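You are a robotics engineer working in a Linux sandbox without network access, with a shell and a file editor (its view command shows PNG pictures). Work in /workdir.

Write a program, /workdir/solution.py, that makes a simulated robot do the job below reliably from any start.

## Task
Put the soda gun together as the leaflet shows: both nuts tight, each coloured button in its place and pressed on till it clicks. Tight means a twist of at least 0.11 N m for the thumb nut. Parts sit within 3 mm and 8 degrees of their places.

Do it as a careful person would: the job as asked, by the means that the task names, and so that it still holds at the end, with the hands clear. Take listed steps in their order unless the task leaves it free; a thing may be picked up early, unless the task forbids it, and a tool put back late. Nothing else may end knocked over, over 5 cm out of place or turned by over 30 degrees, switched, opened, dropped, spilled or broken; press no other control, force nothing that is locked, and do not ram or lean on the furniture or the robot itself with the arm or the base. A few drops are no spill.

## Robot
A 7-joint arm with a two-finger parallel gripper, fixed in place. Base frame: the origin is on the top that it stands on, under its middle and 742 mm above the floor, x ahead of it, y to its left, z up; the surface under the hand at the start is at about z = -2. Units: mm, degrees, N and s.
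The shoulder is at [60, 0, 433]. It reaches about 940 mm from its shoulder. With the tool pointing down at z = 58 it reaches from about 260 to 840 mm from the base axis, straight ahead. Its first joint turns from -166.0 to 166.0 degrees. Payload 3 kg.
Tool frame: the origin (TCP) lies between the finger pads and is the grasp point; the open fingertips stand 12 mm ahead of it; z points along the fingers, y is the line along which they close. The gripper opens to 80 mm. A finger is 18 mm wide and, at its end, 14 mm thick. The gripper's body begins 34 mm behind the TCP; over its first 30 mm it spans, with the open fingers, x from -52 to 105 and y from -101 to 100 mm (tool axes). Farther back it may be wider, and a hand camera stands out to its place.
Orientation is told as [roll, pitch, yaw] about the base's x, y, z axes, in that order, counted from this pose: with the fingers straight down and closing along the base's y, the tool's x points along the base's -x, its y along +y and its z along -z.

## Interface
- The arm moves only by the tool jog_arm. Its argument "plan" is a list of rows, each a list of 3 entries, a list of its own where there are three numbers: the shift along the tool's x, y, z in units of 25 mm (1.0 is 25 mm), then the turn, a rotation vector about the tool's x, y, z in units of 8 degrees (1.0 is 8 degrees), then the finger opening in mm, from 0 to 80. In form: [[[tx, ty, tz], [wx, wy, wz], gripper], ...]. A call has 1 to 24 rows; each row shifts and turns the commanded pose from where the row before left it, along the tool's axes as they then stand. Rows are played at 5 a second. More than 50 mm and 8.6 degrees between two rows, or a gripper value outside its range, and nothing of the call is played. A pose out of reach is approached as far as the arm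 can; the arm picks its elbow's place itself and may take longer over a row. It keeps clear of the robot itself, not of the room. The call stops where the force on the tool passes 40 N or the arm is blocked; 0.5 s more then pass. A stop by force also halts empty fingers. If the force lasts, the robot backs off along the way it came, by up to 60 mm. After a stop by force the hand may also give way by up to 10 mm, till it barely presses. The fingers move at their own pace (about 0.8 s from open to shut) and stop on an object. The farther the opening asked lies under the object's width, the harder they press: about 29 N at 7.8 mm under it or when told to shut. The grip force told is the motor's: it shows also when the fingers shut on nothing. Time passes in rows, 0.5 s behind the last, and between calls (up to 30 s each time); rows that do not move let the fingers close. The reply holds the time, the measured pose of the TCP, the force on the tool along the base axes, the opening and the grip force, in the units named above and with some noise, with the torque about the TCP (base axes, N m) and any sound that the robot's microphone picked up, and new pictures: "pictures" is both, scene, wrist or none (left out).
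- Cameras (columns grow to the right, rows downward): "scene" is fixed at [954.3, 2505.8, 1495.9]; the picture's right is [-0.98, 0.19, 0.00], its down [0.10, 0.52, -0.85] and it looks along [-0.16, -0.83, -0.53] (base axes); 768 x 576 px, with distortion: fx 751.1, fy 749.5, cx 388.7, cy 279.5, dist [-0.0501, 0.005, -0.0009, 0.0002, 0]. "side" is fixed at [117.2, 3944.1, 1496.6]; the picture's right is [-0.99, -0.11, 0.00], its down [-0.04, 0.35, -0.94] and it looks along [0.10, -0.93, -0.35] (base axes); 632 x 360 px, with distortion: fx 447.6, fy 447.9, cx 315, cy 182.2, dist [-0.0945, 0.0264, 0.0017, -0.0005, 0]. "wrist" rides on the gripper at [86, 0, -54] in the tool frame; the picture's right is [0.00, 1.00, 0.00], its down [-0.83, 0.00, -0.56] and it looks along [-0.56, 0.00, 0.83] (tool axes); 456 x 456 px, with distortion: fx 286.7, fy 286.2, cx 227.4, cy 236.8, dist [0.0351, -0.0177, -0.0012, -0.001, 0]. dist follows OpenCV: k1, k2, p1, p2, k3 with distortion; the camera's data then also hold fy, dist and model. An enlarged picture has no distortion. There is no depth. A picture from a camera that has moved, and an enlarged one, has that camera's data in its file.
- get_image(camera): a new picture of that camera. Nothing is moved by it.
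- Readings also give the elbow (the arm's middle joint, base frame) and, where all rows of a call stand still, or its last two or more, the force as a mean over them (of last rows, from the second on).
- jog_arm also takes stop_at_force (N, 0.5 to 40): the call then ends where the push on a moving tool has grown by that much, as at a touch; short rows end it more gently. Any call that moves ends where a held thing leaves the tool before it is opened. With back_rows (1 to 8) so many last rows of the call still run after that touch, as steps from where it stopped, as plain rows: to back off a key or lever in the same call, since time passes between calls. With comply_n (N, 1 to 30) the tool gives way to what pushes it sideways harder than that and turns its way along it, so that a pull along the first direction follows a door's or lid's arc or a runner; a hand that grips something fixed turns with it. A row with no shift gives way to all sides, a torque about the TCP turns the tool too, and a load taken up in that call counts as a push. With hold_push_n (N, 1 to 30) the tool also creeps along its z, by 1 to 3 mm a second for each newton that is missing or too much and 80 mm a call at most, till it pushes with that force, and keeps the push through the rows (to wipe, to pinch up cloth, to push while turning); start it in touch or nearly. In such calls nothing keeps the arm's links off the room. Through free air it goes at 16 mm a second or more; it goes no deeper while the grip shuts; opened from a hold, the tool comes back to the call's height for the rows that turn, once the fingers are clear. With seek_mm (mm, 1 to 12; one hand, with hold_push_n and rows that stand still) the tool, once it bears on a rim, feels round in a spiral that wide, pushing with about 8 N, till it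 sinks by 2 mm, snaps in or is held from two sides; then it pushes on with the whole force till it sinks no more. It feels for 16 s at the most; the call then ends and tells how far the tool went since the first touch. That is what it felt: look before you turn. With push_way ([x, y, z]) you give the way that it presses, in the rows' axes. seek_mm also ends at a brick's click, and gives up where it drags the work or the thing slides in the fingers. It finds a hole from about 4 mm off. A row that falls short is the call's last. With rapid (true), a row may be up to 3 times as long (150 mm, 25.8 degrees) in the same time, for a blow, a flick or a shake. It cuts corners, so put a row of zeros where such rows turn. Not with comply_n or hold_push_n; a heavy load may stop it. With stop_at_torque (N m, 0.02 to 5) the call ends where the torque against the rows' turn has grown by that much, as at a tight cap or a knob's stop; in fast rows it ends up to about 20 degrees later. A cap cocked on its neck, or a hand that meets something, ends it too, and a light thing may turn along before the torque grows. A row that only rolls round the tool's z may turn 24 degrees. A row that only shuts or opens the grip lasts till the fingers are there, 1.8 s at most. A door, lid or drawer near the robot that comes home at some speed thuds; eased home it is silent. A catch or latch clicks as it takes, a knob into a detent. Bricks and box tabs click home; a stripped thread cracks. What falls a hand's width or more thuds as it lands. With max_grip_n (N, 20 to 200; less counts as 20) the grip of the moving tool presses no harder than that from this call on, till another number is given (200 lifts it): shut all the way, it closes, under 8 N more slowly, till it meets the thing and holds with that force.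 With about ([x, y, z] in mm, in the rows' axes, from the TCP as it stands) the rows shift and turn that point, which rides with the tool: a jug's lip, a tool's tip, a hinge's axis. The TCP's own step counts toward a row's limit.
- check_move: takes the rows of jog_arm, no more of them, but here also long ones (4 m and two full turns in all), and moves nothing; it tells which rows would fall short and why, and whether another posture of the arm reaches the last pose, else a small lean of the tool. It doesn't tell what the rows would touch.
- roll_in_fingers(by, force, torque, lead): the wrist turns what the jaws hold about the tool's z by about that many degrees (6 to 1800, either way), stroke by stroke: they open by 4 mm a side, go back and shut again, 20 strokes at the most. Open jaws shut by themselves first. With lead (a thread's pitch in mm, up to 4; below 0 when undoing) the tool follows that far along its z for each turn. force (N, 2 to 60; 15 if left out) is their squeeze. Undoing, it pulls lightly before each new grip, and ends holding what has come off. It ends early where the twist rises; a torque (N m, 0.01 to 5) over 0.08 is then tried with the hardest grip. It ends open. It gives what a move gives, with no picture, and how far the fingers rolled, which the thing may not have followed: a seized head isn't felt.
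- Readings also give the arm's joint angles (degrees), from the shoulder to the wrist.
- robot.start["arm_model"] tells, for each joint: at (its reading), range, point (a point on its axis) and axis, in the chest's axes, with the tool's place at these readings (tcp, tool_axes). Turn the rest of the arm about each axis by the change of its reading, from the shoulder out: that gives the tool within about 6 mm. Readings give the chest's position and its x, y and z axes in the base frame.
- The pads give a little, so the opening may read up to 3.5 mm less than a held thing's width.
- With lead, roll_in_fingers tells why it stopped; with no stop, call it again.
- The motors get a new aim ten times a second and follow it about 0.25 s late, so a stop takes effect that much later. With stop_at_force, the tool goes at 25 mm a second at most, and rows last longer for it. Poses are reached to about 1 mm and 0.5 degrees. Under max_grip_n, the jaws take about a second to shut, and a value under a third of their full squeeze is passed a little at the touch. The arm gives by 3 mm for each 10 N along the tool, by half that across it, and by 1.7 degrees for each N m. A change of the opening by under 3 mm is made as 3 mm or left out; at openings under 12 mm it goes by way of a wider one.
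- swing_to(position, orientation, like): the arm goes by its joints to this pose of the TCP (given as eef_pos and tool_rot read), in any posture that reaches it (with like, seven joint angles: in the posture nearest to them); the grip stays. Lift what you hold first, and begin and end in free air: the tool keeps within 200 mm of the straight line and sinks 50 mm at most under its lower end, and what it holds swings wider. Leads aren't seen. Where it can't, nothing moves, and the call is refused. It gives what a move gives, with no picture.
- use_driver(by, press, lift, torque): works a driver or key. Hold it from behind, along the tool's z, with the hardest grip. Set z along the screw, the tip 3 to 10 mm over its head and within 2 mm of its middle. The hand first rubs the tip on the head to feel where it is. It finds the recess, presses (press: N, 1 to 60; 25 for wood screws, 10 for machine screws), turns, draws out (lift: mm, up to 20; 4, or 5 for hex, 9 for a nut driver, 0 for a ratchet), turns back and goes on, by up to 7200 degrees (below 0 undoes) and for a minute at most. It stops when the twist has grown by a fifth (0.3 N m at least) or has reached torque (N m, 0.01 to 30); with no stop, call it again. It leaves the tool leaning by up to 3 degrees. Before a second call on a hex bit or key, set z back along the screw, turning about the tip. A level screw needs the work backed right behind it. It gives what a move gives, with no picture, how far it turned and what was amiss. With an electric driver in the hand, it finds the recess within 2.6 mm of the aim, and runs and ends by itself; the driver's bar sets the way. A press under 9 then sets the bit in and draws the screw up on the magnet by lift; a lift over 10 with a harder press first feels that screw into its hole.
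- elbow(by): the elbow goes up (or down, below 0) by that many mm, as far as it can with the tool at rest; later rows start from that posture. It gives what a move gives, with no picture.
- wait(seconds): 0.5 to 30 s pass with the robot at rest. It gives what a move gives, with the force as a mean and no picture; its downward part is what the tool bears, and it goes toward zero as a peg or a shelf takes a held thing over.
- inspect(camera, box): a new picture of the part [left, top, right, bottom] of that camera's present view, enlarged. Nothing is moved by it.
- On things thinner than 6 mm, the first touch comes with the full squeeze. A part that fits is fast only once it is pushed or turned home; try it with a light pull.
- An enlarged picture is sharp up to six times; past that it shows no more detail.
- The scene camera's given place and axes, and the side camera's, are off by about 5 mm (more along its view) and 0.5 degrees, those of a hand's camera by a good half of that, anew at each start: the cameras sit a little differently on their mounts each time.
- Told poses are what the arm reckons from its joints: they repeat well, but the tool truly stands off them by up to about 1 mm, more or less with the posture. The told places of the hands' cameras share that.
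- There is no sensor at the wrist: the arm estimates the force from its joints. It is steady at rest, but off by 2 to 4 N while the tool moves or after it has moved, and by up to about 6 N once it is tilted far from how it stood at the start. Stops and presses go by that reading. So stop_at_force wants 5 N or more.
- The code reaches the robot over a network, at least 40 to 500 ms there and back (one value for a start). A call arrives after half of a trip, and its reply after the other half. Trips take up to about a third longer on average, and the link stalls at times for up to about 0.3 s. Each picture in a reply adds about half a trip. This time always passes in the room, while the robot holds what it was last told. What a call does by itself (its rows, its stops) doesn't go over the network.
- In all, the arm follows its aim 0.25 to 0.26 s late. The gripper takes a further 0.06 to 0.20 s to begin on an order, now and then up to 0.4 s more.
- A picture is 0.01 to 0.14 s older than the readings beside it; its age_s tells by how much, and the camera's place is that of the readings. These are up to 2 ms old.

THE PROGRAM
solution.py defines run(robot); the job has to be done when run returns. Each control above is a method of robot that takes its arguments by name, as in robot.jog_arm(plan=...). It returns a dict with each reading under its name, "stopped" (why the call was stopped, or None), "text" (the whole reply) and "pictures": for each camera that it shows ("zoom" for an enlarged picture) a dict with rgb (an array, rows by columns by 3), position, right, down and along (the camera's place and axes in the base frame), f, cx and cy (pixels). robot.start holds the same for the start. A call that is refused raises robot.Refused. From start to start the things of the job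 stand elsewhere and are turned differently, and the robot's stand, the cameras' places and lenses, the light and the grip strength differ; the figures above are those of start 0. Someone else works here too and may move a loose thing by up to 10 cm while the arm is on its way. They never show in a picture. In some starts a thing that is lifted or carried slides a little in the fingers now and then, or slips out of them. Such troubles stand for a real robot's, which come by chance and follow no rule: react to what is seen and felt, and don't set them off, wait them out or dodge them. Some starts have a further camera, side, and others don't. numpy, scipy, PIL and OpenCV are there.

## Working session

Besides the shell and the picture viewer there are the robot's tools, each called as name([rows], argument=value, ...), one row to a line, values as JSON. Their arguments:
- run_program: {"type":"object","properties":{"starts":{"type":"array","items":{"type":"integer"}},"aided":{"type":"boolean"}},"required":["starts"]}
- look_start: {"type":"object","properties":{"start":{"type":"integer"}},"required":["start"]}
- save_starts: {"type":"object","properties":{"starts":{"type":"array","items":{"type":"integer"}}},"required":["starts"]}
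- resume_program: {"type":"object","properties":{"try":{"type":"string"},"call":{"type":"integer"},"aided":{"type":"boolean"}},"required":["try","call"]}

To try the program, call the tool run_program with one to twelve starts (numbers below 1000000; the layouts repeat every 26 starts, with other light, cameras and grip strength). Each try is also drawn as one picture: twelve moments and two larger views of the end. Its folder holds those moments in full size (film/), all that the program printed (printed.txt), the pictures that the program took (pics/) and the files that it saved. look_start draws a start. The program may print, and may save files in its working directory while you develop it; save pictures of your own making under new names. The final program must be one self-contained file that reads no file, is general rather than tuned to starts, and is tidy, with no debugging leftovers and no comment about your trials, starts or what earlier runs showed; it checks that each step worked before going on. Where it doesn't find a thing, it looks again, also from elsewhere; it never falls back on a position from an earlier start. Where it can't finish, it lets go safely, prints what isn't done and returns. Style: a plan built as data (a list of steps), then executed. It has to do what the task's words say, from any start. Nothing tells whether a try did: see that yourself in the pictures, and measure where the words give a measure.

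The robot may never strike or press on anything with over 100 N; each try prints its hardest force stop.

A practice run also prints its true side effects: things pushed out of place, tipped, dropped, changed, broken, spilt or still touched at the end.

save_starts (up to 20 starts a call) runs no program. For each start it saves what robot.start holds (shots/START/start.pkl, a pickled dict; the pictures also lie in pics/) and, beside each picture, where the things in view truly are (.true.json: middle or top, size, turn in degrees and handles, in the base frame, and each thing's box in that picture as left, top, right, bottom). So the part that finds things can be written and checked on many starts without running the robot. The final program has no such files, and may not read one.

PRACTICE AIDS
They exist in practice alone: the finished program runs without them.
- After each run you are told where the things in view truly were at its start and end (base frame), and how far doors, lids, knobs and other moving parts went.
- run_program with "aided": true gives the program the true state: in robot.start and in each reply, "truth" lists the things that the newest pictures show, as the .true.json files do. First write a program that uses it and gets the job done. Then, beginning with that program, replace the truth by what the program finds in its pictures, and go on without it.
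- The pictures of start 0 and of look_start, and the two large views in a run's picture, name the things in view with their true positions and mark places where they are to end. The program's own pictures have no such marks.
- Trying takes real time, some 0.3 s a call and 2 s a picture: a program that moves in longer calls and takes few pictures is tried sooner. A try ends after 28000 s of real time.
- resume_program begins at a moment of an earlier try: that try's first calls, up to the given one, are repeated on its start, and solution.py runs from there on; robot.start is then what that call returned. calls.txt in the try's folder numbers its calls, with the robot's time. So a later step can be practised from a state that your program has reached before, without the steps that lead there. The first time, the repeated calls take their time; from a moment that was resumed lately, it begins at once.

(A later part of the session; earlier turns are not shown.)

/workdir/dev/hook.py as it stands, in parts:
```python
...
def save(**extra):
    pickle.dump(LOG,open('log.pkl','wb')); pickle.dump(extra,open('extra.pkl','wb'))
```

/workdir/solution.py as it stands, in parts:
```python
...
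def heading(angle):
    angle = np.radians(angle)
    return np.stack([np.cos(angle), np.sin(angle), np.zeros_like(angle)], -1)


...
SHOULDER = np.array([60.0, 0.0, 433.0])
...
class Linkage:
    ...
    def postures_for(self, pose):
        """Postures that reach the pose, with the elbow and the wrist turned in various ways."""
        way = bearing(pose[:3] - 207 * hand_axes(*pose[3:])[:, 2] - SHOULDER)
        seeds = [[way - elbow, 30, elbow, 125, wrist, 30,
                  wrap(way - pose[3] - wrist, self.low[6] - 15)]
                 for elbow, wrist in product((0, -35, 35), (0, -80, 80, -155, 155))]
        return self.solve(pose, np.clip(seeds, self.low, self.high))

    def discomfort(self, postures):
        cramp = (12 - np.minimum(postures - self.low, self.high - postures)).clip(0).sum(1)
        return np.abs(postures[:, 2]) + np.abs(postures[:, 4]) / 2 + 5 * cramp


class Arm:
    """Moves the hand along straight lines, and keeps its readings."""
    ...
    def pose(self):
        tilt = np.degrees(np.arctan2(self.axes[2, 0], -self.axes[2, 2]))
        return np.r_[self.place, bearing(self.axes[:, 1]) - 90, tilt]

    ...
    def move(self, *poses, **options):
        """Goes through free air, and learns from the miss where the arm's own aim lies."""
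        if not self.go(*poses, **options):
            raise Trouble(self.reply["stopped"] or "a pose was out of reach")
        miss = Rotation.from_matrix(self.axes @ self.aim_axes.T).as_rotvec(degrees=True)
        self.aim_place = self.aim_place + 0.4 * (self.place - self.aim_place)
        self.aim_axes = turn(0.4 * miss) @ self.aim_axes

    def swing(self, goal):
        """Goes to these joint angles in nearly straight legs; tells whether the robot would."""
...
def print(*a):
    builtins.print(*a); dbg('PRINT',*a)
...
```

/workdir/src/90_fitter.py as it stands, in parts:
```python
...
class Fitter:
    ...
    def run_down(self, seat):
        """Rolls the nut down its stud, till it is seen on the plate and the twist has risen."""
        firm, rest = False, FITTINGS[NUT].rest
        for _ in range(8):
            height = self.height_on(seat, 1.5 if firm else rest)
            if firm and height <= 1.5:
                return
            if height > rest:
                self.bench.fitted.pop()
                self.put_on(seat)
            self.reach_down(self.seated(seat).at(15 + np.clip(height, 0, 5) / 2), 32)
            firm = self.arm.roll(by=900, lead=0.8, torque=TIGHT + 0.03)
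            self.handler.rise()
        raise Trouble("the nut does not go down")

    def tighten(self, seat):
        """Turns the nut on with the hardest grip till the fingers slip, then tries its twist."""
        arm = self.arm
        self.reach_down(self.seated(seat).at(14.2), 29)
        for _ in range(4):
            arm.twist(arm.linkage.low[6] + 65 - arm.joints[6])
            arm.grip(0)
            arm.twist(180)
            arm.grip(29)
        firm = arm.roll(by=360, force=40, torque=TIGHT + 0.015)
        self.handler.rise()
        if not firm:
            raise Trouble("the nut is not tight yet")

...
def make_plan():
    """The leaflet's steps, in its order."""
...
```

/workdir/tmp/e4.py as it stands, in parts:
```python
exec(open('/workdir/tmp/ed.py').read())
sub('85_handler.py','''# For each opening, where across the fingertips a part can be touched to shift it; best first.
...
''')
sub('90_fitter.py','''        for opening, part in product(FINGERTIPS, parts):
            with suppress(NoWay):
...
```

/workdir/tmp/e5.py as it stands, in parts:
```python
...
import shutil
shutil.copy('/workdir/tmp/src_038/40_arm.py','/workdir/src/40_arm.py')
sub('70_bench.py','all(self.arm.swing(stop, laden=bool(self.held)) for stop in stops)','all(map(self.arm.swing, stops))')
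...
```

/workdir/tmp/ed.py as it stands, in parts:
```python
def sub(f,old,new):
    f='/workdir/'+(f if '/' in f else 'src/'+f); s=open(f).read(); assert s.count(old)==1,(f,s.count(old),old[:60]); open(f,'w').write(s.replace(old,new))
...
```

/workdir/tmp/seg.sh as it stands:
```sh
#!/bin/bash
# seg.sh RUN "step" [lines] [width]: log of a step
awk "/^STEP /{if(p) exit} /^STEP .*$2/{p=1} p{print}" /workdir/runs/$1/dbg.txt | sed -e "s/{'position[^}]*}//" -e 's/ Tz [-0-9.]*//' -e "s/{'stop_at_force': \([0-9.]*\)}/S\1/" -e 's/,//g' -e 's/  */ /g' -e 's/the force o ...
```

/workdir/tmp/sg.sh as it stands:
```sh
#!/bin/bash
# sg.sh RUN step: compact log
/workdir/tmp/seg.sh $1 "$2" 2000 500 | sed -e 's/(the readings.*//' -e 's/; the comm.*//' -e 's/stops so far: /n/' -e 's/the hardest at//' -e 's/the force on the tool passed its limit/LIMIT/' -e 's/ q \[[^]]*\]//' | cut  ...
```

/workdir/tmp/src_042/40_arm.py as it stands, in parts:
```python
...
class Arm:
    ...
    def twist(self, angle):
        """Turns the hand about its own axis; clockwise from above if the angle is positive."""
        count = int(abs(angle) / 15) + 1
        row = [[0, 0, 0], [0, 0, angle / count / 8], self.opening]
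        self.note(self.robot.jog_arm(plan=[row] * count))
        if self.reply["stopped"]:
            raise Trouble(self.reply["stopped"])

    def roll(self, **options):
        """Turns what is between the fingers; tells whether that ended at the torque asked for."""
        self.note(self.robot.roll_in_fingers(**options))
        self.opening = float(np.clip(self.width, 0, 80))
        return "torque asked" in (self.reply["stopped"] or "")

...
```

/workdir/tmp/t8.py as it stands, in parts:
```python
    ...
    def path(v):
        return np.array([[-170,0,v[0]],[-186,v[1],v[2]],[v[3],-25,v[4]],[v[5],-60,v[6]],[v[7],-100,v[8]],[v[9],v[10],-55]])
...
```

```bash
cd /workdir && awk '/STEP tighten thumb nut 2/,/STEP put on the yellow/' runs/043_start389/dbg.txt | cut -c1-230 | head -30; tmp/sg.sh 043_start381 "put on the red" 170 | grep -vE "swing_to|check every|refine" | head -32
```

```text
STEP tighten thumb nut 2 call 582 real 2532
   #583 1512.0 jog2 g29  [449.2, 88.3, 139.6] [0.2, -0.2, 134.6] F [1.1, -1.9, -0.6] Tz -0.03 w 28.3 0.0 q [-11, 18, 18, 153, -28, 11, -101]
   #584 1513.5 swing_to {'position': [448.4, 88.8, 139.2], 'like': [13, 17, 0, 154, 0, 9, -122]} [448.4, 89.2, 139.0] [0.2, -0.3, 134.6] F [2.1, -1.1, -0.3] Tz -0.1 w 28.3 0.1 q [10, 16, 2, 154, -2, 9, -119]
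   #585 check every row is in reach
   #586 1514.8 jog3 g29  [448.9, 88.7, 107.6] [0.2, -0.2, 134.6] F [1.9, -0.7, 0.2] Tz -0.05 w 28.3 0.1 q [10, 23, 1, 152, -4, 4, -118]
   #587 1516.4 jog5 g29 {'stop_at_force': 12} [448.4, 89.2, 94.1] [-0.3, -0.1, 134.6] F [0.8, -0.7, -0.3] Tz 0.06 w 28.3 0.1 q [10, 25, 0, 151, -4, 2, -118]
   #588 1517.5 jog2 g29  [448.5, 89.4, 94.3] [-0.1, 0.1, 156.6] F [1.3, 0.5, -0.1] Tz 0.05 w 28.3 0.1 q [7, 26, 1, 151, -15, 2, -132]
   #589 1518.9 jog2 g0  [448.1, 89.4, 94.1] [-0.1, 0.1, 156.0] F [0.8, 1.9, -0.4] Tz 0.08 w 17.3 30.1 q [9, 25, 1, 151, -10, 2, -134]
   #590 1522.1 jog13 g0  [448.6, 89.1, 94.2] [0.1, -0.1, -23.9] F [2.7, -0.1, 0.2] Tz 0.1 w 17.3 29.9 q [41, 28, -17, 146, 57, 9, -6]
   #591 1523.3 jog2 g29  [448.6, 89.0, 94.2] [0.1, -0.1, -23.9] F [1.8, -0.6, 0.1] Tz -0.05 w 29.3 0.0 q [41, 28, -17, 146, 57, 9, -6]
   #592 1525.7 jog9 g29  [448.4, 89.5, 94.4] [-0.2, 0.3, 109.6] F [0.5, -1.7, 0.0] Tz -0.06 w 29.3 0.0 q [16, 25, -1, 151, 8, 2, -103]
   #593 1527.2 jog2 g0  [448.6, 89.6, 94.3] [-0.2, 0.2, 109.3] F [1.8, -1.6, -0.4] Tz -0.07 w 17.3 29.8 q [16, 25, -1, 151, 8, 2, -103]
   #594 1530.4 jog13 g0  [448.6, 89.3, 94.3] [0.1, 0.0, -70.8] F [2.2, -0.2, 1.6] Tz 0.06 w 17.3 30.1 q [50, 30, -24, 145, 65, 13, 35]
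   #595 1531.8 jog2 g29  [448.6, 89.2, 94.3] [0.1, 0.0, -70.8] F [1.5, -0.7, 1.1] Tz 0.06 w 29.3 0.0 q [50, 30, -24, 145, 65, 13, 35]
   #596 1534.8 jog12 g29  [447.9, 89.5, 94.4] [-0.2, -0.1, 105.1] F [0.0, -1.1, -1.9] Tz -0.02 w 29.3 0.0 q [16, 25, 0, 151, 12, 2, -101]
   #597 1536.2 jog2 g0  [448.5, 89.4, 95.0] [-0.4, -0.2, 104.3] F [2.1, -0.5, -1.3] Tz 0.07 w 17.3 29.7 q [16, 25, 0, 151, 12, 2, -101]
   #598 1539.4 jog13 g0  [448.6, 89.2, 94.6] [0.1, 0.0, -75.7] F [1.6, -0.2, 0.2] Tz -0.04 w 17.3 29.5 q [51, 31, -25, 145, 65, 14, 39]
   #599 1540.6 jog2 g29  [448.6, 89.2, 94.5] [0.1, 0.0, -75.7] F [1.5, -1.5, -0.5] Tz -0.03 w 29.2 0.1 q [51, 31, -25, 145, 65, 14, 39]
   #600 1543.8 jog12 g29  [448.4, 88.9, 95.2] [-0.1, 0.1, 104.4] F [2.5, -0.5, -1.1] Tz 0.0 w 29.2 0.1 q [17, 25, -1, 151, 12, 2, -101]
   #601 1545.2 jog2 g0  [448.7, 88.9, 94.8] [-0.2, 0.1, 103.7] F [4.2, -0.9, -1.5] Tz 0.03 w 17.3 29.9 q [17, 25, -1, 151, 12, 2, -100]
   #602 1548.4 jog13 g0  [448.8, 89.2, 94.1] [0.1, 0.1, -76.0] F [2.5, 2.1, 0.9] Tz 0.01 w 17.3 29.5 q [52, 31, -26, 145, 67, 15, 38]
   #603 1549.6 jog2 g29  [448.8, 89.2, 94.1] [0.1, 0.1, -76.0] F [2.1, 0.1, 0.7] Tz 0.12 w 29.2 0.2 q [52, 31, -26, 145, 67, 15, 38]
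   #604 1560.8 roll_in_fingers {'by': 360, 'force': 40, 'torque': 0.1} [448.8, 89.1, 93.9] [0.1, 0.1, -78.1] F [0.3, -1.3, -0.1] Tz 0.03 w 28.3 0.1 q [52, 31, -26, 145, 67, 15, 41] fingers rolled: 1.0 strokes: 2 stopped: the twist
   #605 1563.4 jog3 g28.3 {'stop_at_force': 25} [448.4, 89.4, 139.4] [0.1, 0.1, -78.1] F [1.5, -0.7, 0.1] Tz -0.02 w 28.3 0.1 q [61, 23, -37, 150, 53, 17, 52]
STEP put on the yellow button call 605 real 2584
STEP put on the red button call 694 real 2752
> pick button+1 [-327.5 -80.8 -63.2] s0.70
 #695 1568.4 jog2 g80 [522.3 267.2 146.3] [0.2 0.0 5.5] F [1.1 1.0 -1.5] w 79.6 0.1
> look_again button+1 [-327.5 -80.8 -63.2] s0.70
 #700 pic 129 look_again
< look_again button+1 [-327.7 -80.7 -63.2] s0.72
 #701 1575.5 jog2 g34 [383.9 -7.0 61.1] [-0.2 -0.1 9.8] F [0.5 0.1 -0.2] w 33.6 0.0
 #702 1578.4 jog2 g34 S12 [382.9 -7.3 9.5] [-0.2 -0.1 9.8] F [0.1 -0.2 -0.1] w 33.6 0.1
 #703 1579.7 jog3 g34 S12 [382.9 -7.0 6.0] [-0.2 -0.1 9.8] F [0.5 -0.8 0.0] w 33.6 0.1
 #704 1581.3 jog2 g0 [383.0 -7.0 6.0] [-0.2 -0.1 10.3] F [-0.1 -0.3 -0.1] w 0.0 27.2
 #705 1583.0 jog2 g34 [383.0 -7.0 6.0] [-0.2 -0.1 10.3] F [-0.1 -0.3 0.1] w 34.0 0.0
PRINT put on the red button: the fingers missed the button
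> recover
 #706 1584.2 jog2 g34 [383.0 -7.0 6.0] [-0.2 -0.1 10.3] F [0.0 -0.2 0.0] w 34.0 0.2
 #707 1587.1 jog2 g34 S25 [383.2 -7.5 60.8] [-0.2 -0.1 10.3] F [0.2 -1.3 -1.0] w 34.0 0.1
> examine button+1 [-327.5 -80.8 -60. ] s1.00
 #708 1588.7 jog2 g80 [382.8 -7.6 61.0] [0.4 0.2 10.3] F [0.4 -0.1 -0.6] w 79.4 0.2
 #712 pic 130 examine
 #715 pic 131 examine
< examine NOTHING
> sweep 
 #718 pic 132 sweep
 #721 pic 133 sweep
< sweep button+1 [-262.9 -87.9 -63.3] s0.59 | button+0 [-219.5 -116. -62.5] s0.24 | button+0 [-213.9 -112.9 -61.5] s0.23
> examine button+1 [-262.9 -87.9 -63.3] s0.59
 #724 pic 134 examine
 #727 pic 135 examine
< examine button+1 [-262.8 -87.9 -63.5] s0.67 [135. 51. 52.]
> pick button+1 [-262.8 -87.9 -63.5] s0.67
> look_again button+1 [-262.8 -87.9 -63.5] s0.67
 #731 pic 136 look_again
< look_again button+1 [-262.5 -88. -63.5] s0.70
```

```bash
cd /workdir && python3 - <<'E'
exec(open('/workdir/tmp/ed.py').read())
sub('40_arm.py','''    def roll(self, **options):''','''    def wind_back(self):
        """Turns the hand back, so that the last joint has most of its range ahead of it."""
        self.twist(self.linkage.low[6] + 65 - self.joints[6])

    def roll(self, **options):''')
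sub('90_fitter.py','''            arm.twist(arm.linkage.low[6] + 65 - arm.joints[6])
''','''            arm.wind_back()
''')
sub('90_fitter.py','''            firm = self.arm.roll(by=900''','''            self.arm.wind_back()
            firm = self.arm.roll(by=900''')
E
cat src/*.py > solution.py && python3 -c "
import ast,sys; sys.path.insert(0,'.'); import solution; print(len(solution.make_plan()),'steps')" && awk 'length>100' solution.py; python3 -m pyflakes solution.py 2>&1 | head; grep -nE "open\(|pickle|truth|dbg|start [0-9]|TODO" solution.py; cp -r src tmp/src_044; wc -l solution.py; md5sum solution.py
python3 - <<'E'
import re
s=open('/workdir/solution.py').read()
names=set(re.findall(r'^\s*(?:def|class) (\w+)',s,re.M))|set(re.findall(r'^([A-Z_]+)\b',s,re.M))|{'heapq','suppress','replace','lru_cache','combinations','product','sliding_window_view','least_squares','linear_sum_assignment'}
print('used once:',[n for n in names if len(re.findall(r'\b'+n+r'\b',s))<2])
E
```

```text
27 steps
python3.13: No module named pyflakes
1867 solution.py
e7851c0fe92d3dfad7b3ad6abfa98b3b  solution.py
used once: []
```

run_program(starts=[520,521,522,523,524,525,526,527,528,529,530,531])

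```text
start 520: the program ran to its end; ended at 1401 s after 729 calls; force stops 0; side effects: none; picture: runs/044_start520/film.png
truly, at the start (base frame, mm): valve middle [632.0, 416.0, 16.0], turned 126.0 degrees; valve middle [520.0, 474.0, 16.0], turned 172.0 degrees; valve middle [469.0, 642.0, 16.0], turned -37.0 degrees; valve middle [538.0, 188.0, 16.0], turned 121.0 degrees; valve middle [292.0, 264.0, 16.0], turned -176.0 degrees; valve middle [436.0, 318.0, 19.0], turned -65.0 degrees; button plate middle [694.0, 355.0, 14.0], turned -116.0 degrees; thumb nut middle [346.0, 393.0, 8.0], turned -31.0 degrees; thumb nut middle [371.0, 10.0, 8.0], turned -76.0 degrees; red button middle [619.0, 146.0, 5.0], turned 176.0 degrees; yellow button middle [230.0, 315.0, 5.0], turned -113.0 degrees; green button middle [402.0, 365.0, 5.0], turned 43.0 degrees; blue button middle [546.0, 81.0, 5.0], turned -50.0 degrees; valve stand middle [605.0, 499.0, 5.0], turned -132.0 degrees; plate rest middle [694.0, 355.0, 5.0], turned -116.0 degrees
truly, at the end (base frame, mm): valve middle [509.0, 347.0, 68.0], turned 121.0 degrees; valve middle [492.0, 326.0, 68.0], turned 155.0 degrees; button plate middle [502.0, 318.0, 71.0], turned -129.0 degrees; thumb nut middle [537.0, 361.0, 84.0], turned -34.0 degrees; thumb nut middle [467.0, 274.0, 84.0], turned -64.0 degrees; red button middle [509.0, 347.0, 85.0], turned 45.0 degrees; yellow button middle [530.0, 330.0, 85.0], turned 123.0 degrees; white button middle [492.0, 326.0, 85.0], turned 157.0 degrees; orange button middle [513.0, 309.0, 85.0], turned 91.0 degrees; green button middle [475.0, 305.0, 85.0], turned 160.0 degrees; blue button middle [495.0, 288.0, 85.0], turned 146.0 degrees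; leaflet middle [772.0, 62.0, 141.0], turned -134.0 degrees; plate rest middle [694.0, 355.0, 5.0], turned -116.0 degrees; valve stand middle [605.0, 499.0, 5.0], turned -132.0 degrees
The soda gun is put together.

start 521: the program ran to its end; ended at 1337 s after 719 calls; force stops 1, the hardest at 41 N; side effects: none; picture: runs/044_start521/film.png
truly, at the start (base frame, mm): valve middle [438.0, 210.0, 14.0], turned -165.0 degrees; valve middle [544.0, 349.0, 11.0], turned -120.0 degrees; valve middle [433.0, 435.0, 11.0], turned 174.0 degrees; valve middle [567.0, 401.0, 11.0], turned 19.0 degrees; valve middle [318.0, 226.0, 11.0], turned -169.0 degrees; valve middle [380.0, 325.0, 11.0], turned -82.0 degrees; button plate middle [696.0, 196.0, 9.0], turned -121.0 degrees; thumb nut middle [323.0, -107.0, 2.0], turned -100.0 degrees; thumb nut middle [434.0, 310.0, 2.0], turned 169.0 degrees; red button middle [531.0, 18.0, -1.0], turned 148.0 degrees; yellow button middle [547.0, 122.0, -1.0], turned 45.0 degrees; white button middle [260.0, -139.0, -1.0], turned -19.0 degrees; orange button middle [501.0, -94.0, -1.0], turned -12.0 degrees; green button middle [456.0, -109.0, -1.0], turned 146.0 degrees; blue button middle [496.0, -17.0, -1.0], turned -123.0 degrees; valve stand middle [636.0, 344.0, 0.0], turned -132.0 degrees
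truly, at the end (base frame, mm): valve middle [481.0, 174.0, 63.0], turned 63.0 degrees; valve middle [463.0, 154.0, 63.0], turned -175.0 degrees; valve middle [518.0, 177.0, 63.0], turned -150.0 degrees; valve middle [499.0, 194.0, 63.0], turned -26.0 degrees; valve middle [500.0, 156.0, 63.0], turned -166.0 degrees; valve middle [482.0, 136.0, 63.0], turned -79.0 degrees; button plate middle [490.0, 165.0, 66.0], turned -132.0 degrees; thumb nut middle [527.0, 207.0, 78.0], turned -71.0 degrees; thumb nut middle [453.0, 123.0, 78.0], turned -144.0 degrees; red button middle [499.0, 194.0, 80.0], turned 145.0 degrees; yellow button middle [518.0, 177.0, 80.0], turned 4.0 degrees; white button middle [481.0, 174.0, 80.0], turned 15.0 degrees; orange button middle [500.0, 156.0, 80.0], turned 161.0 degrees; green button middle [463.0, 154.0, 80.0], turned 139.0 degrees; blue button middle [482.0, 136.0, 80.0], turned 79.0 degrees; leaflet middle [768.0, -37.0, 136.0], turned -125.0 degrees
The soda gun is put together.

start 522: the program ran to its end; ended at 1603 s after 774 calls; force stops 0; side effects: none; picture: runs/044_start522/film.png
truly, at the start (base frame, mm): valve middle [515.0, 198.0, 11.0], turned -128.0 degrees; valve middle [470.0, 340.0, 11.0], turned -104.0 degrees; valve middle [481.0, 71.0, 11.0], turned 111.0 degrees; valve middle [587.0, 75.0, 11.0], turned -179.0 degrees; valve middle [415.0, 270.0, 14.0], turned -123.0 degrees; valve middle [723.0, 432.0, 11.0], turned 48.0 degrees; button plate middle [627.0, 273.0, 10.0], turned -115.0 degrees; thumb nut middle [323.0, 302.0, 2.0], turned 87.0 degrees; thumb nut middle [270.0, 279.0, 2.0], turned -43.0 degrees; red button middle [498.0, 126.0, -1.0], turned 146.0 degrees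; yellow button middle [442.0, -45.0, -1.0], turned 1.0 degrees; white button middle [482.0, 167.0, -1.0], turned -114.0 degrees; orange button middle [353.0, -63.0, -1.0], turned 6.0 degrees; green button middle [270.0, -154.0, -1.0], turned 146.0 degrees; blue button middle [256.0, 222.0, -1.0], turned -177.0 degrees; valve stand middle [559.0, 390.0, 0.0], turned -132.0 degrees
truly, at the end (base frame, mm): valve middle [421.0, 240.0, 63.0], turned -107.0 degrees; valve middle [403.0, 220.0, 63.0], turned -148.0 degrees; valve middle [423.0, 203.0, 63.0], turned 93.0 degrees; valve middle [404.0, 183.0, 63.0], turned -144.0 degrees; valve middle [385.0, 201.0, 63.0], turned -85.0 degrees; valve middle [441.0, 223.0, 63.0], turned 96.0 degrees; button plate middle [412.0, 212.0, 66.0], turned -132.0 degrees; thumb nut middle [375.0, 170.0, 78.0], turned 124.0 degrees; thumb nut middle [450.0, 253.0, 78.0], turned -50.0 degrees; red button middle [421.0, 240.0, 79.0], turned -138.0 degrees; yellow button middle [441.0, 223.0, 79.0], turned 124.0 degrees; white button middle [403.0, 220.0, 79.0], turned 117.0 degrees; orange button middle [423.0, 203.0, 79.0], turned 9.0 degrees; green button middle [385.0, 201.0, 79.0], turned -145.0 degrees; blue button middle [404.0, 183.0, 79.0], turned 62.0 degrees; leaflet middle [687.0, -11.0, 116.0], turned -133.0 degrees
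put on the green button: no clear way was found
The soda gun is put together.

start 523: the program ran to its end; ended at 1683 s after 874 calls; force stops 0; side effects: none; picture: runs/044_start523/film.png
truly, at the start (base frame, mm): valve middle [304.0, 123.0, 20.0], turned 88.0 degrees; valve middle [399.0, 287.0, 17.0], turned 96.0 degrees; valve middle [229.0, 178.0, 17.0], turned -87.0 degrees; valve middle [413.0, 327.0, 17.0], turned -105.0 degrees; valve middle [294.0, 206.0, 20.0], turned -53.0 degrees; valve middle [82.0, 344.0, 17.0], turned 131.0 degrees; button plate middle [212.0, 304.0, 17.0], turned 5.0 degrees; thumb nut middle [560.0, 84.0, 9.0], turned -109.0 degrees; thumb nut middle [335.0, 312.0, 9.0], turned -146.0 degrees; red button middle [734.0, 188.0, 6.0], turned -148.0 degrees; yellow button middle [574.0, 342.0, 6.0], turned -79.0 degrees; white button middle [375.0, 43.0, 6.0], turned -171.0 degrees; orange button middle [729.0, 310.0, 6.0], turned -121.0 degrees; green button middle [479.0, 310.0, 6.0], turned -85.0 degrees; blue button middle [388.0, 1.0, 6.0], turned -110.0 degrees; leaflet middle [365.0, 507.0, 139.0], turned 2.0 degrees
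truly, at the end (base frame, mm): button plate middle [360.0, 168.0, 72.0], turned 179.0 degrees; thumb nut middle [417.0, 167.0, 85.0], turned -112.0 degrees; thumb nut middle [305.0, 169.0, 85.0], turned -137.0 degrees; red button middle [334.0, 155.0, 86.0], turned -141.0 degrees; yellow button middle [334.0, 181.0, 86.0], turned 8.0 degrees; white button middle [361.0, 155.0, 86.0], turned 14.0 degrees; orange button middle [361.0, 181.0, 86.0], turned -27.0 degrees; green button middle [388.0, 155.0, 86.0], turned -11.0 degrees; blue button middle [388.0, 180.0, 86.0], turned -107.0 degrees; plate rest middle [212.0, 304.0, 6.0], turned 5.0 degrees; valve stand middle [131.0, 163.0, 6.0], turned -1.0 degrees; leaflet middle [365.0, 507.0, 139.0], turned 2.0 degrees
put on the button plate: the held thing left the tool; the commanded pose is now the measured one
put on the button plate: the button plate had to be shifted clear first
put on the button plate: the button plate had to be shifted clear first
put on the button plate: the button plate needs a better grip
The soda gun is put together.

start 524: the program ran to its end; ended at 1506 s after 760 calls; force stops 0; side effects: none; picture: runs/044_start524/film.png
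truly, at the start (base frame, mm): valve middle [168.0, 355.0, 10.0], turned -178.0 degrees; valve middle [498.0, 371.0, 10.0], turned -144.0 degrees; valve middle [459.0, 294.0, 10.0], turned 86.0 degrees; valve middle [416.0, 101.0, 10.0], turned 92.0 degrees; valve middle [464.0, 333.0, 10.0], turned 115.0 degrees; button plate middle [305.0, 333.0, 8.0], turned -5.0 degrees; thumb nut middle [297.0, 62.0, 1.0], turned -71.0 degrees; thumb nut middle [793.0, 231.0, 1.0], turned 40.0 degrees; red button middle [798.0, 337.0, -2.0], turned -124.0 degrees; yellow button middle [534.0, 378.0, -2.0], turned 78.0 degrees; white button middle [727.0, 92.0, -2.0], turned 102.0 degrees; orange button middle [518.0, 54.0, -2.0], turned -49.0 degrees; green button middle [552.0, 100.0, -2.0], turned -9.0 degrees; blue button middle [514.0, 322.0, -2.0], turned 132.0 degrees
truly, at the end (base frame, mm): 
run down thumb nut 1: a pose was out of reach
run down thumb nut 1: a pose was out of reach
run down thumb nut 1: a pose was out of reach
run down thumb nut 1: a pose was out of reach
run down thumb nut 1: a pose was out of reach
run down thumb nut 1: a pose was out of reach
run down thumb nut 1: a pose was out of reach
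run down thumb nut 1: a pose was out of reach
run down thumb nut 1: a pose was out of reach
The soda gun is put together.

start 525: the program ran to its end; ended at 7207 s after 4787 calls; force stops 0; side effects: none; picture: runs/044_start525/film.png
truly, at the start (base frame, mm): valve middle [646.0, 321.0, 18.0], turned -63.0 degrees; valve middle [494.0, 375.0, 18.0], turned -112.0 degrees; valve middle [721.0, 477.0, 18.0], turned -20.0 degrees; valve middle [372.0, 515.0, 18.0], turned -166.0 degrees; valve middle [649.0, 138.0, 18.0], turned -30.0 degrees; valve middle [401.0, 412.0, 18.0], turned 89.0 degrees; button plate middle [687.0, 244.0, 18.0], turned -112.0 degrees; thumb nut middle [565.0, 182.0, 9.0], turned -149.0 degrees; thumb nut middle [240.0, 62.0, 9.0], turned -132.0 degrees; red button middle [336.0, -125.0, 6.0], turned -29.0 degrees; yellow button middle [498.0, -13.0, 6.0], turned -37.0 degrees; white button middle [340.0, -13.0, 6.0], turned 52.0 degrees; orange button middle [423.0, 56.0, 6.0], turned 176.0 degrees; green button middle [282.0, -18.0, 6.0], turned 16.0 degrees; blue button middle [351.0, 296.0, 6.0], turned 25.0 degrees; plate rest middle [687.0, 244.0, 7.0], turned -112.0 degrees
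truly, at the end (base frame, mm): 
put on the red button: the held thing left the tool; the commanded pose is now the measured one
put on the red button: the button was not found
put on the red button: the button was not found
put on the red button: the button was not found
put on the red button: the button was not found
put on the red button: the button was not found
put on the red button: the button was not found
put on the red button: the button was not found
put on the red button: the button was not found
put on the red button: the button was not found
put on the red button: the button was not found
put on the red button: the button was not found
put on the red button: the button was not found
put on the red button: the button was not found
put on the red button: the button was not found
put on the red button: the button was not found
Not done: put on the red button; press the red button home; put on the white button; press the white button home; put on the green button; press the green button home; take the hand away

start 526: the program ran to its end; ended at 1377 s after 738 calls; force stops 0; side effects: none; picture: runs/044_start526/film.png
truly, at the start (base frame, mm): valve middle [652.0, 455.0, 10.0], turned -176.0 degrees; valve middle [868.0, 174.0, 10.0], turned -105.0 degrees; valve middle [706.0, 221.0, 10.0], turned -61.0 degrees; valve middle [641.0, 310.0, 13.0], turned 75.0 degrees; valve middle [654.0, 381.0, 10.0], turned 34.0 degrees; valve middle [792.0, 138.0, 10.0], turned -120.0 degrees; button plate middle [682.0, 141.0, 8.0], turned -158.0 degrees; thumb nut middle [474.0, 461.0, 1.0], turned 110.0 degrees; thumb nut middle [567.0, 410.0, 1.0], turned 113.0 degrees; red button middle [275.0, 209.0, -2.0], turned -42.0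 degrees; yellow button middle [543.0, 137.0, -2.0], turned 1.0 degrees; white button middle [387.0, 101.0, -2.0], turned 133.0 degrees; orange button middle [319.0, 305.0, -2.0], turned -118.0 degrees; green button middle [281.0, 146.0, -2.0], turned -37.0 degrees; blue button middle [507.0, 157.0, -2.0], turned -35.0 degrees; leaflet middle [455.0, -67.0, 131.0], turned 179.0 degrees
truly, at the end (base frame, mm): valve middle [604.0, 247.0, 62.0], turned -170.0 degrees; valve middle [550.0, 249.0, 62.0], turned 73.0 degrees; valve middle [578.0, 273.0, 62.0], turned -90.0 degrees; valve middle [551.0, 275.0, 62.0], turned -36.0 degrees; valve middle [577.0, 248.0, 62.0], turned 11.0 degrees; valve middle [605.0, 272.0, 62.0], turned -154.0 degrees; button plate middle [579.0, 260.0, 65.0], turned -2.0 degrees; thumb nut middle [633.0, 258.0, 77.0], turned 135.0 degrees; thumb nut middle [521.0, 263.0, 77.0], turned 105.0 degrees; red button middle [605.0, 272.0, 78.0], turned -58.0 degrees; yellow button middle [604.0, 247.0, 78.0], turned 94.0 degrees; white button middle [578.0, 273.0, 78.0], turned 146.0 degrees; orange button middle [577.0, 248.0, 78.0], turned 15.0 degrees; green button middle [551.0, 275.0, 78.0], turned 165.0 degrees; blue button middle [550.0, 249.0, 78.0], turned -13.0 degrees; plate rest middle [682.0, 140.0, -2.0], turned -158.0 degrees
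The soda gun is put together.

start 527: the program ran to its end; ended at 1639 s after 850 calls; force stops 0; side effects: none; picture: runs/044_start527/film.png
truly, at the start (base frame, mm): 
truly, at the end (base frame, mm): valve middle [507.0, 223.0, 61.0], turned 126.0 degrees; valve middle [470.0, 218.0, 61.0], turned -172.0 degrees; valve middle [487.0, 239.0, 61.0], turned 42.0 degrees; valve middle [504.0, 260.0, 61.0], turned 76.0 degrees; valve middle [524.0, 243.0, 61.0], turned 84.0 degrees; button plate middle [497.0, 230.0, 64.0], turned -129.0 degrees; thumb nut middle [461.0, 187.0, 77.0], turned 45.0 degrees; thumb nut middle [532.0, 274.0, 77.0], turned -178.0 degrees; red button middle [504.0, 260.0, 78.0], turned 171.0 degrees; yellow button middle [524.0, 243.0, 78.0], turned 47.0 degrees; white button middle [487.0, 239.0, 78.0], turned 152.0 degrees; orange button middle [507.0, 223.0, 78.0], turned -99.0 degrees; green button middle [470.0, 218.0, 78.0], turned 116.0 degrees; blue button middle [490.0, 202.0, 78.0], turned 120.0 degrees; leaflet middle [762.0, 54.0, 116.0], turned -121.0 degrees; plate rest middle [698.0, 271.0, -2.0], turned -115.0 degrees
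put in valve 6: stopped in row 2: the held thing left the tool; the commanded pose is now the measured one
put on the button plate: the button plate needs a better grip
put on the yellow button: the button is no longer where it was
put on the red button: the held thing left the tool; the commanded pose is now the measured one
The soda gun is put together.

start 528: the program ran to its end; ended at 1512 s after 790 calls; force stops 0; side effects: none; picture: runs/044_start528/film.png
truly, at the start (base frame, mm): valve middle [750.0, 472.0, 10.0], turned 38.0 degrees; valve middle [352.0, 355.0, 10.0], turned -173.0 degrees; valve middle [548.0, 424.0, 10.0], turned -83.0 degrees; valve middle [752.0, 378.0, 10.0], turned 148.0 degrees; valve middle [553.0, 116.0, 10.0], turned -90.0 degrees; button plate middle [634.0, 260.0, 10.0], turned -162.0 degrees; thumb nut middle [749.0, 320.0, 2.0], turned 114.0 degrees; thumb nut middle [515.0, 44.0, 2.0], turned 57.0 degrees; red button middle [324.0, 310.0, -1.0], turned -80.0 degrees; yellow button middle [195.0, 271.0, -1.0], turned 146.0 degrees; white button middle [593.0, 164.0, -1.0], turned 106.0 degrees; orange button middle [447.0, -4.0, -1.0], turned 159.0 degrees; green button middle [296.0, 10.0, -1.0], turned -28.0 degrees; blue button middle [373.0, 9.0, -1.0], turned -138.0 degrees; leaflet middle [748.0, 46.0, 135.0], turned -134.0 degrees
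truly, at the end (base frame, mm): 
put on thumb nut 2: the fingers missed the thumb nut
put on the green button: no clear way was found
The soda gun is put together.

start 529: the program ran to its end; ended at 1379 s after 725 calls; force stops 0; side effects: none; picture: runs/044_start529/film.png
truly, at the start (base frame, mm): valve middle [386.0, -448.0, 16.0], turned -137.0 degrees; valve middle [242.0, -633.0, 16.0], turned -145.0 degrees; valve middle [149.0, -596.0, 16.0], turned 9.0 degrees; valve middle [291.0, -641.0, 16.0], turned -111.0 degrees; valve middle [422.0, -389.0, 16.0], turned -15.0 degrees; valve middle [293.0, -480.0, 19.0], turned 12.0 degrees; button plate middle [272.0, -725.0, 15.0], turned 138.0 degrees; thumb nut middle [370.0, -398.0, 8.0], turned -48.0 degrees; thumb nut middle [308.0, -389.0, 8.0], turned -99.0 degrees; red button middle [237.0, -290.0, 5.0], turned -19.0 degrees; yellow button middle [7.0, -513.0, 5.0], turned -42.0 degrees; white button middle [59.0, -418.0, 5.0], turned 8.0 degrees; orange button middle [52.0, -303.0, 5.0], turned -10.0 degrees; green button middle [46.0, -200.0, 5.0], turned 49.0 degrees; blue button middle [107.0, -551.0, 5.0], turned -33.0 degrees
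truly, at the end (base frame, mm): 
The soda gun is put together.

start 530: the program ran to its end; ended at 1995 s after 840 calls; force stops 0; side effects: none; picture: runs/044_start530/film.png
truly, at the start (base frame, mm): valve middle [614.0, 515.0, 12.0], turned 143.0 degrees; valve middle [546.0, 158.0, 12.0], turned -159.0 degrees; valve middle [725.0, 385.0, 12.0], turned 85.0 degrees; valve middle [572.0, 225.0, 12.0], turned -73.0 degrees; valve middle [798.0, 371.0, 12.0], turned 58.0 degrees; valve middle [506.0, 496.0, 12.0], turned 28.0 degrees; button plate middle [672.0, 269.0, 10.0], turned -127.0 degrees; thumb nut middle [305.0, 213.0, 3.0], turned -179.0 degrees; thumb nut middle [656.0, 118.0, 3.0], turned -36.0 degrees; red button middle [231.0, 122.0, 0.0], turned -131.0 degrees; yellow button middle [592.0, 138.0, 0.0], turned 145.0 degrees; orange button middle [411.0, 60.0, 0.0], turned 149.0 degrees; green button middle [248.0, 162.0, 0.0], turned -102.0 degrees; blue button middle [506.0, 95.0, 0.0], turned -144.0 degrees; valve stand middle [613.0, 399.0, 1.0], turned -130.0 degrees; plate rest middle [672.0, 269.0, 0.0], turned -127.0 degrees
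truly, at the end (base frame, mm): button plate middle [473.0, 217.0, 67.0], turned -130.0 degrees; thumb nut middle [437.0, 174.0, 79.0], turned -139.0 degrees; thumb nut middle [509.0, 259.0, 79.0], turned -51.0 degrees; red button middle [480.0, 246.0, 80.0], turned 169.0 degrees; yellow button middle [500.0, 229.0, 80.0], turned -109.0 degrees; white button middle [463.0, 225.0, 80.0], turned 61.0 degrees; orange button middle [483.0, 208.0, 80.0], turned -36.0 degrees; green button middle [446.0, 205.0, 80.0], turned -70.0 degrees; blue button middle [465.0, 188.0, 80.0], turned -118.0 degrees; leaflet middle [685.0, -91.0, 116.0], turned -136.0 degrees; plate rest middle [672.0, 269.0, 0.0], turned -127.0 degrees; valve stand middle [613.0, 399.0, 1.0], turned -130.0 degrees
put on thumb nut 1: the fingers missed the thumb nut
put on the orange button: the button had to be shifted clear first
put on the green button: no clear way was found
The soda gun is put together.

start 531: the program ran to its end; ended at 1668 s after 878 calls; force stops 0; side effects: none; picture: runs/044_start531/film.png
truly, at the start (base frame, mm): valve middle [779.0, 345.0, 17.0], turned 65.0 degrees; valve middle [730.0, 353.0, 17.0], turned -172.0 degrees; valve middle [514.0, 2.0, 17.0], turned -28.0 degrees; valve middle [392.0, 288.0, 17.0], turned 167.0 degrees; valve middle [655.0, 261.0, 17.0], turned 74.0 degrees; valve middle [442.0, 289.0, 17.0], turned -25.0 degrees; button plate middle [679.0, 133.0, 17.0], turned -133.0 degrees; thumb nut middle [499.0, 48.0, 9.0], turned -60.0 degrees; thumb nut middle [289.0, 22.0, 9.0], turned -98.0 degrees; red button middle [425.0, 9.0, 6.0], turned 141.0 degrees; yellow button middle [208.0, 167.0, 6.0], turned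 -111.0 degrees; white button middle [219.0, -29.0, 6.0], turned 23.0 degrees; orange button middle [305.0, -111.0, 6.0], turned -15.0 degrees; green button middle [319.0, -154.0, 6.0], turned 172.0 degrees; blue button middle [235.0, 61.0, 6.0], turned -31.0 degrees; leaflet middle [603.0, -158.0, 134.0], turned -135.0 degrees
truly, at the end (base frame, mm): 
put on the button plate: the held thing left the tool; the commanded pose is now the measured one
The soda gun is put together.
```

```bash
cd /workdir && cat > tmp/ends.py <<'E'
import sys
from PIL import Image, ImageDraw
runs=sys.argv[1:]; cols=min(len(runs),3); out=Image.new('RGB',(400*cols,400*((len(runs)+cols-1)//cols)))
for i,r in enumerate(runs):
    im=Image.open('/workdir/runs/%s/film.png'%r).convert('RGB').crop((760,600,1160,1000)); ImageDraw.Draw(im).text((4,385),r,fill=(255,255,0)); out.paste(im,(400*(i%cols),400*(i//cols)))
out.save('/workdir/tmp/a.png')
E
python3 tmp/ends.py 044_start524 044_start528 044_start529 044_start531; ls runs/044_start525; ls runs/044_start525/pics | wc -l; grep -n "left the tool" runs/044_start525/calls.txt | head; grep -n -B3 -A24 -m1 "out of reach" runs/044_start524/calls.txt | cut -c1-220; head -5 runs/044_start524/calls.txt
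```

```text
calls.txt
film
film.png
pics
printed.txt
solution.py
2762
1 1.0 s jog_arm
2 3.0 s swing_to
3 4.1 s wait
4 4.2 s inspect
5 5.6 s swing_to
```

View /workdir/tmp/a.png

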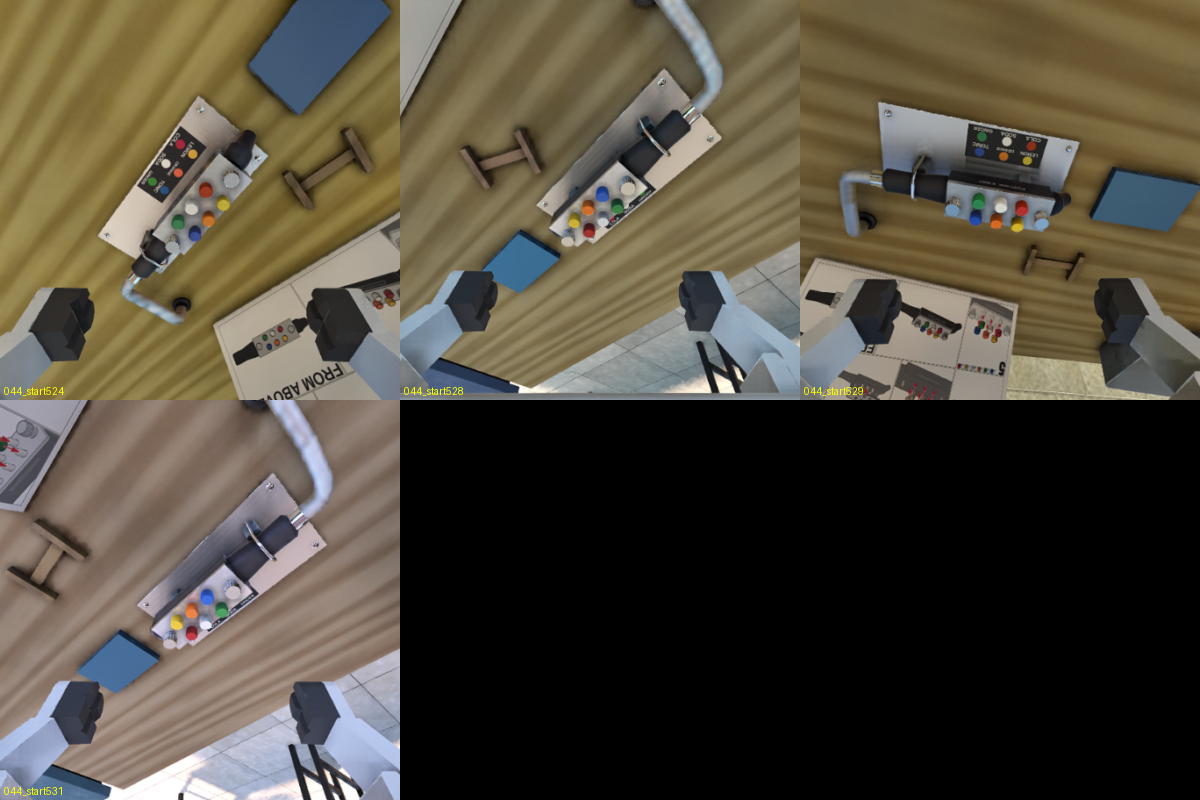

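View /workdir/runs/044_start525/film.png

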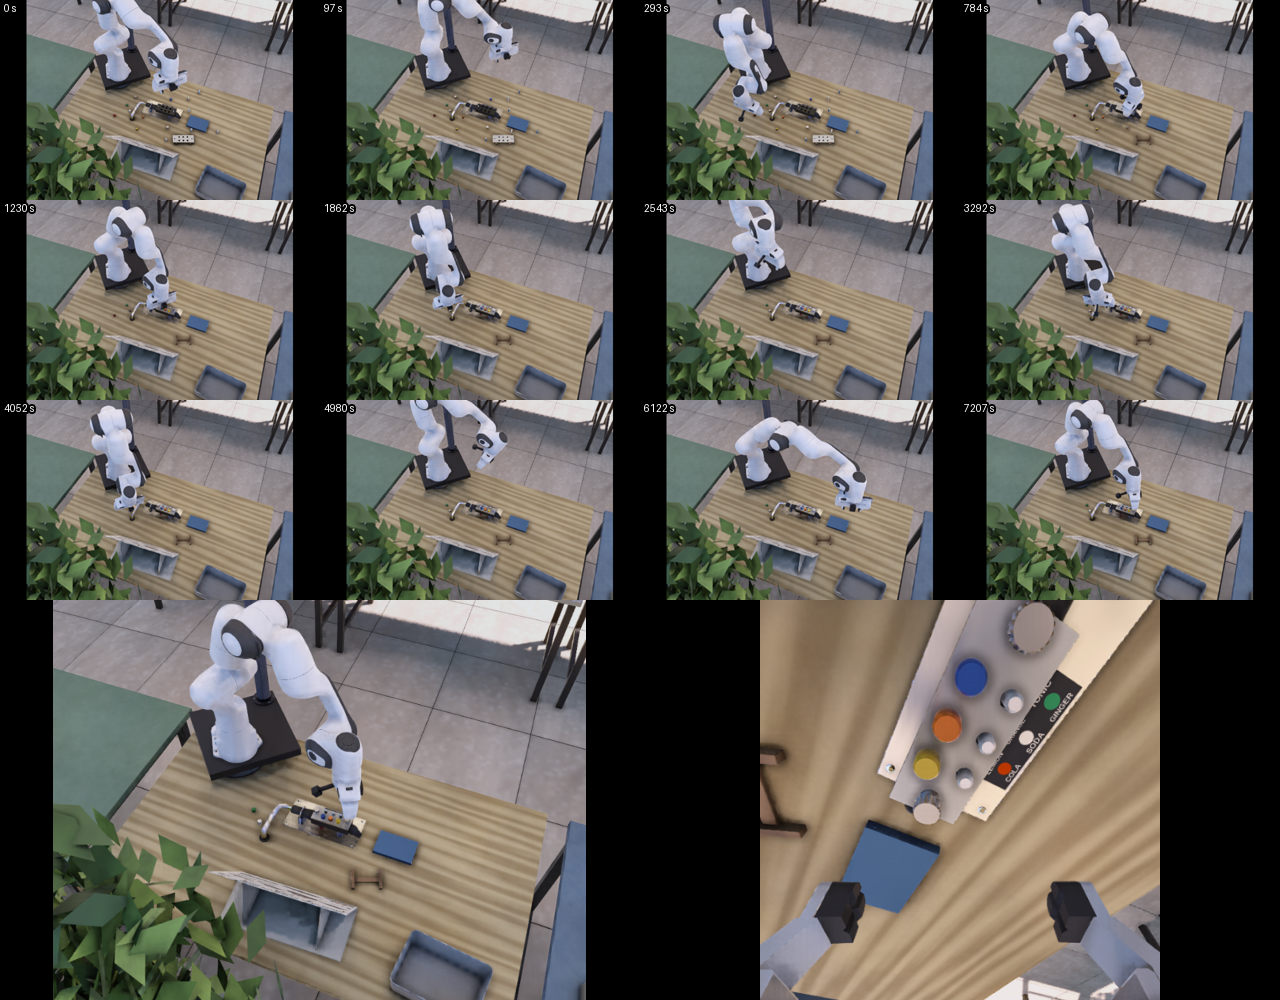

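```bash
cd /workdir && awk '$2>1240 && $2<1330' runs/044_start525/calls.txt | awk '{printf "%s:%s:%s ",$1,$2,substr($4,1,3)}'; echo; grep -n roll_in runs/044_start524/calls.txt | head; sed -n 395,450p runs/044_start524/calls.txt | awk '{printf "%s:%s:%s ",$1,$2,substr($4,1,3)}'; cp solution.py tmp/final_044.py; cat src/*.py > solution.py; cat >> solution.py <<'E'

def run(robot):
    def tell(r,tag):
        print(tag,[(t['name'],t['centre']) for t in r.get('truth') or [] if 'red' in t['name'] or t['name']=='button plate'])
    for c in ('scene','side','wrist'):
        try: tell(robot.get_image(camera=c),c)
        except robot.Refused: pass
    robot.start['pictures']=robot.get_image(camera='wrist')['pictures']
    arm=Arm(robot); arm.move(np.r_[arm.place[:2],430,arm.pose[3:]])
    for way in (25,-10,-45,-80):
        ps=arm.linkage.postures_for(np.r_[SHOULDER + 400 * heading(way), way, 0]); arm.swing(ps[arm.linkage.discomfort(ps).argmin()]); tell(robot.get_image(camera='wrist'),way)
E
```

```text
646:1241.5:jog 647:1244.2:jog 648:1245.2:jog 649:1246.4:jog 650:1249.2:jog 651:1251.7:swi 652:1253.2:swi 653:1254.2:jog 654:1255.3:wai 655:1255.4:ins 656:1257.3:jog 657:1258.7:swi 658:1259.8:wai 659:1259.9:ins 660:1262.9:swi 661:1264.0:wai 662:1264.1:ins 663:1265.8:swi 664:1266.7:swi 665:1267.8:wai 666:1267.9:ins 667:1270.6:swi 668:1271.7:wai 669:1271.8:ins 670:1275.2:swi 671:1276.3:wai 672:1276.4:ins 673:1280.6:swi 674:1281.7:wai 675:1281.8:ins 676:1287.9:swi 677:1289.0:wai 678:1289.1:ins 679:1293.3:swi 680:1294.4:wai 681:1294.5:ins 682:1296.5:swi 683:1299.0:swi 684:1300.1:wai 685:1300.2:ins 686:1302.3:swi 687:1303.4:wai 688:1303.5:ins 689:1306.1:swi 690:1307.2:wai 691:1307.3:ins 692:1309.5:swi 693:1310.6:wai 694:1310.7:ins 695:1312.2:swi 696:1313.3:wai 697:1313.4:ins 698:1316.4:swi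 699:1317.5:wai 700:1317.6:ins 701:1319.2:swi 702:1320.2:wai 703:1320.3:ins 704:1323.2:swi 705:1326.0:swi 706:1327.1:wai 707:1327.2:ins 708:1329.3:swi 
409:409 669.7 s roll_in_fingers
419:419 733.9 s roll_in_fingers
429:429 807.8 s roll_in_fingers
459:459 894.5 s roll_in_fingers
484:484 951.9 s roll_in_fingers
522:522 1053.4 s roll_in_fingers
532:532 1117.5 s roll_in_fingers
542:542 1157.2 s roll_in_fingers
567:567 1214.1 s roll_in_fingers
395:600.6:jog 396:603.1:jog 397:604.4:jog 398:607.2:jog 399:608.4:wai 400:608.5:ins 401:609.7:wai 402:609.9:ins 403:611.2:jog 404:612.6:swi 405:612.7:che 406:614.0:jog 407:615.6:jog 408:618.3:jog 409:669.7:rol 410:672.5:jog 411:673.6:wai 412:673.8:ins 413:674.9:jog 414:676.0:swi 415:676.2:che 416:677.4:jog 417:679.1:jog 418:682.1:jog 419:733.9:rol 420:736.6:jog 421:737.7:wai 422:737.9:ins 423:739.0:jog 424:740.1:swi 425:740.2:che 426:741.5:jog 427:743.1:jog 428:746.4:jog 429:807.8:rol 430:808.9:jog 431:809.9:jog 432:811.0:jog 433:812.0:jog 434:813.3:jog 435:814.4:jog 436:815.4:jog 437:816.5:jog 438:817.5:jog 439:818.6:jog 440:819.7:jog 441:820.7:jog 442:821.8:jog 443:822.8:jog 444:823.9:jog 445:824.9:jog 446:826.0:jog 447:827.0:jog 448:828.1:jog 449:829.2:wai 450:829.4:ins 
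```

resume_program(try="044_start525", call=662, aided=true)

```text
start 525: the program ran to its end; ended at 1275 s after 13 calls; force stops 0; side effects: none; picture: runs/045_start525/film.png
truly, at the start (base frame, mm): valve middle [646.0, 321.0, 18.0], turned -63.0 degrees; valve middle [494.0, 375.0, 18.0], turned -112.0 degrees; valve middle [721.0, 477.0, 18.0], turned -20.0 degrees; valve middle [372.0, 515.0, 18.0], turned -166.0 degrees; valve middle [649.0, 138.0, 18.0], turned -30.0 degrees; valve middle [401.0, 412.0, 18.0], turned 89.0 degrees; button plate middle [687.0, 244.0, 18.0], turned -112.0 degrees; thumb nut middle [565.0, 182.0, 9.0], turned -149.0 degrees; thumb nut middle [240.0, 62.0, 9.0], turned -132.0 degrees; red button middle [336.0, -125.0, 6.0], turned -29.0 degrees; yellow button middle [498.0, -13.0, 6.0], turned -37.0 degrees; white button middle [340.0, -13.0, 6.0], turned 52.0 degrees; orange button middle [423.0, 56.0, 6.0], turned 176.0 degrees; green button middle [282.0, -18.0, 6.0], turned 16.0 degrees; blue button middle [351.0, 296.0, 6.0], turned 25.0 degrees; plate rest middle [687.0, 244.0, 7.0], turned -112.0 degrees
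truly, at the end (base frame, mm): valve middle [433.0, 202.0, 70.0], turned -30.0 degrees; valve middle [451.0, 222.0, 70.0], turned -79.0 degrees; valve middle [470.0, 242.0, 70.0], turned -25.0 degrees; button plate middle [461.0, 214.0, 73.0], turned -133.0 degrees; thumb nut middle [422.0, 172.0, 85.0], turned 138.0 degrees; thumb nut middle [499.0, 253.0, 85.0], turned -134.0 degrees; red button middle [444.0, 180.0, 11.0], turned -5.0 degrees; yellow button middle [489.0, 224.0, 87.0], turned 114.0 degrees; white button middle [340.0, -13.0, 6.0], turned 52.0 degrees; orange button middle [470.0, 204.0, 87.0], turned 128.0 degrees; green button middle [282.0, -18.0, 6.0], turned 16.0 degrees; blue button middle [452.0, 184.0, 87.0], turned -64.0 degrees
scene []
side []
wrist []
25 [('button plate', [461.0, 214.0, 73.0]), ('red button', [444.0, 180.0, 11.0])]
-10 [('button plate', [461.0, 214.0, 73.0]), ('red button', [444.0, 180.0, 11.0])]
-45 [('button plate', [461.0, 214.0, 73.0]), ('red button', [444.0, 180.0, 11.0])]
-80 [('button plate', [461.0, 214.0, 73.0]), ('red button', [444.0, 180.0, 11.0])]
```

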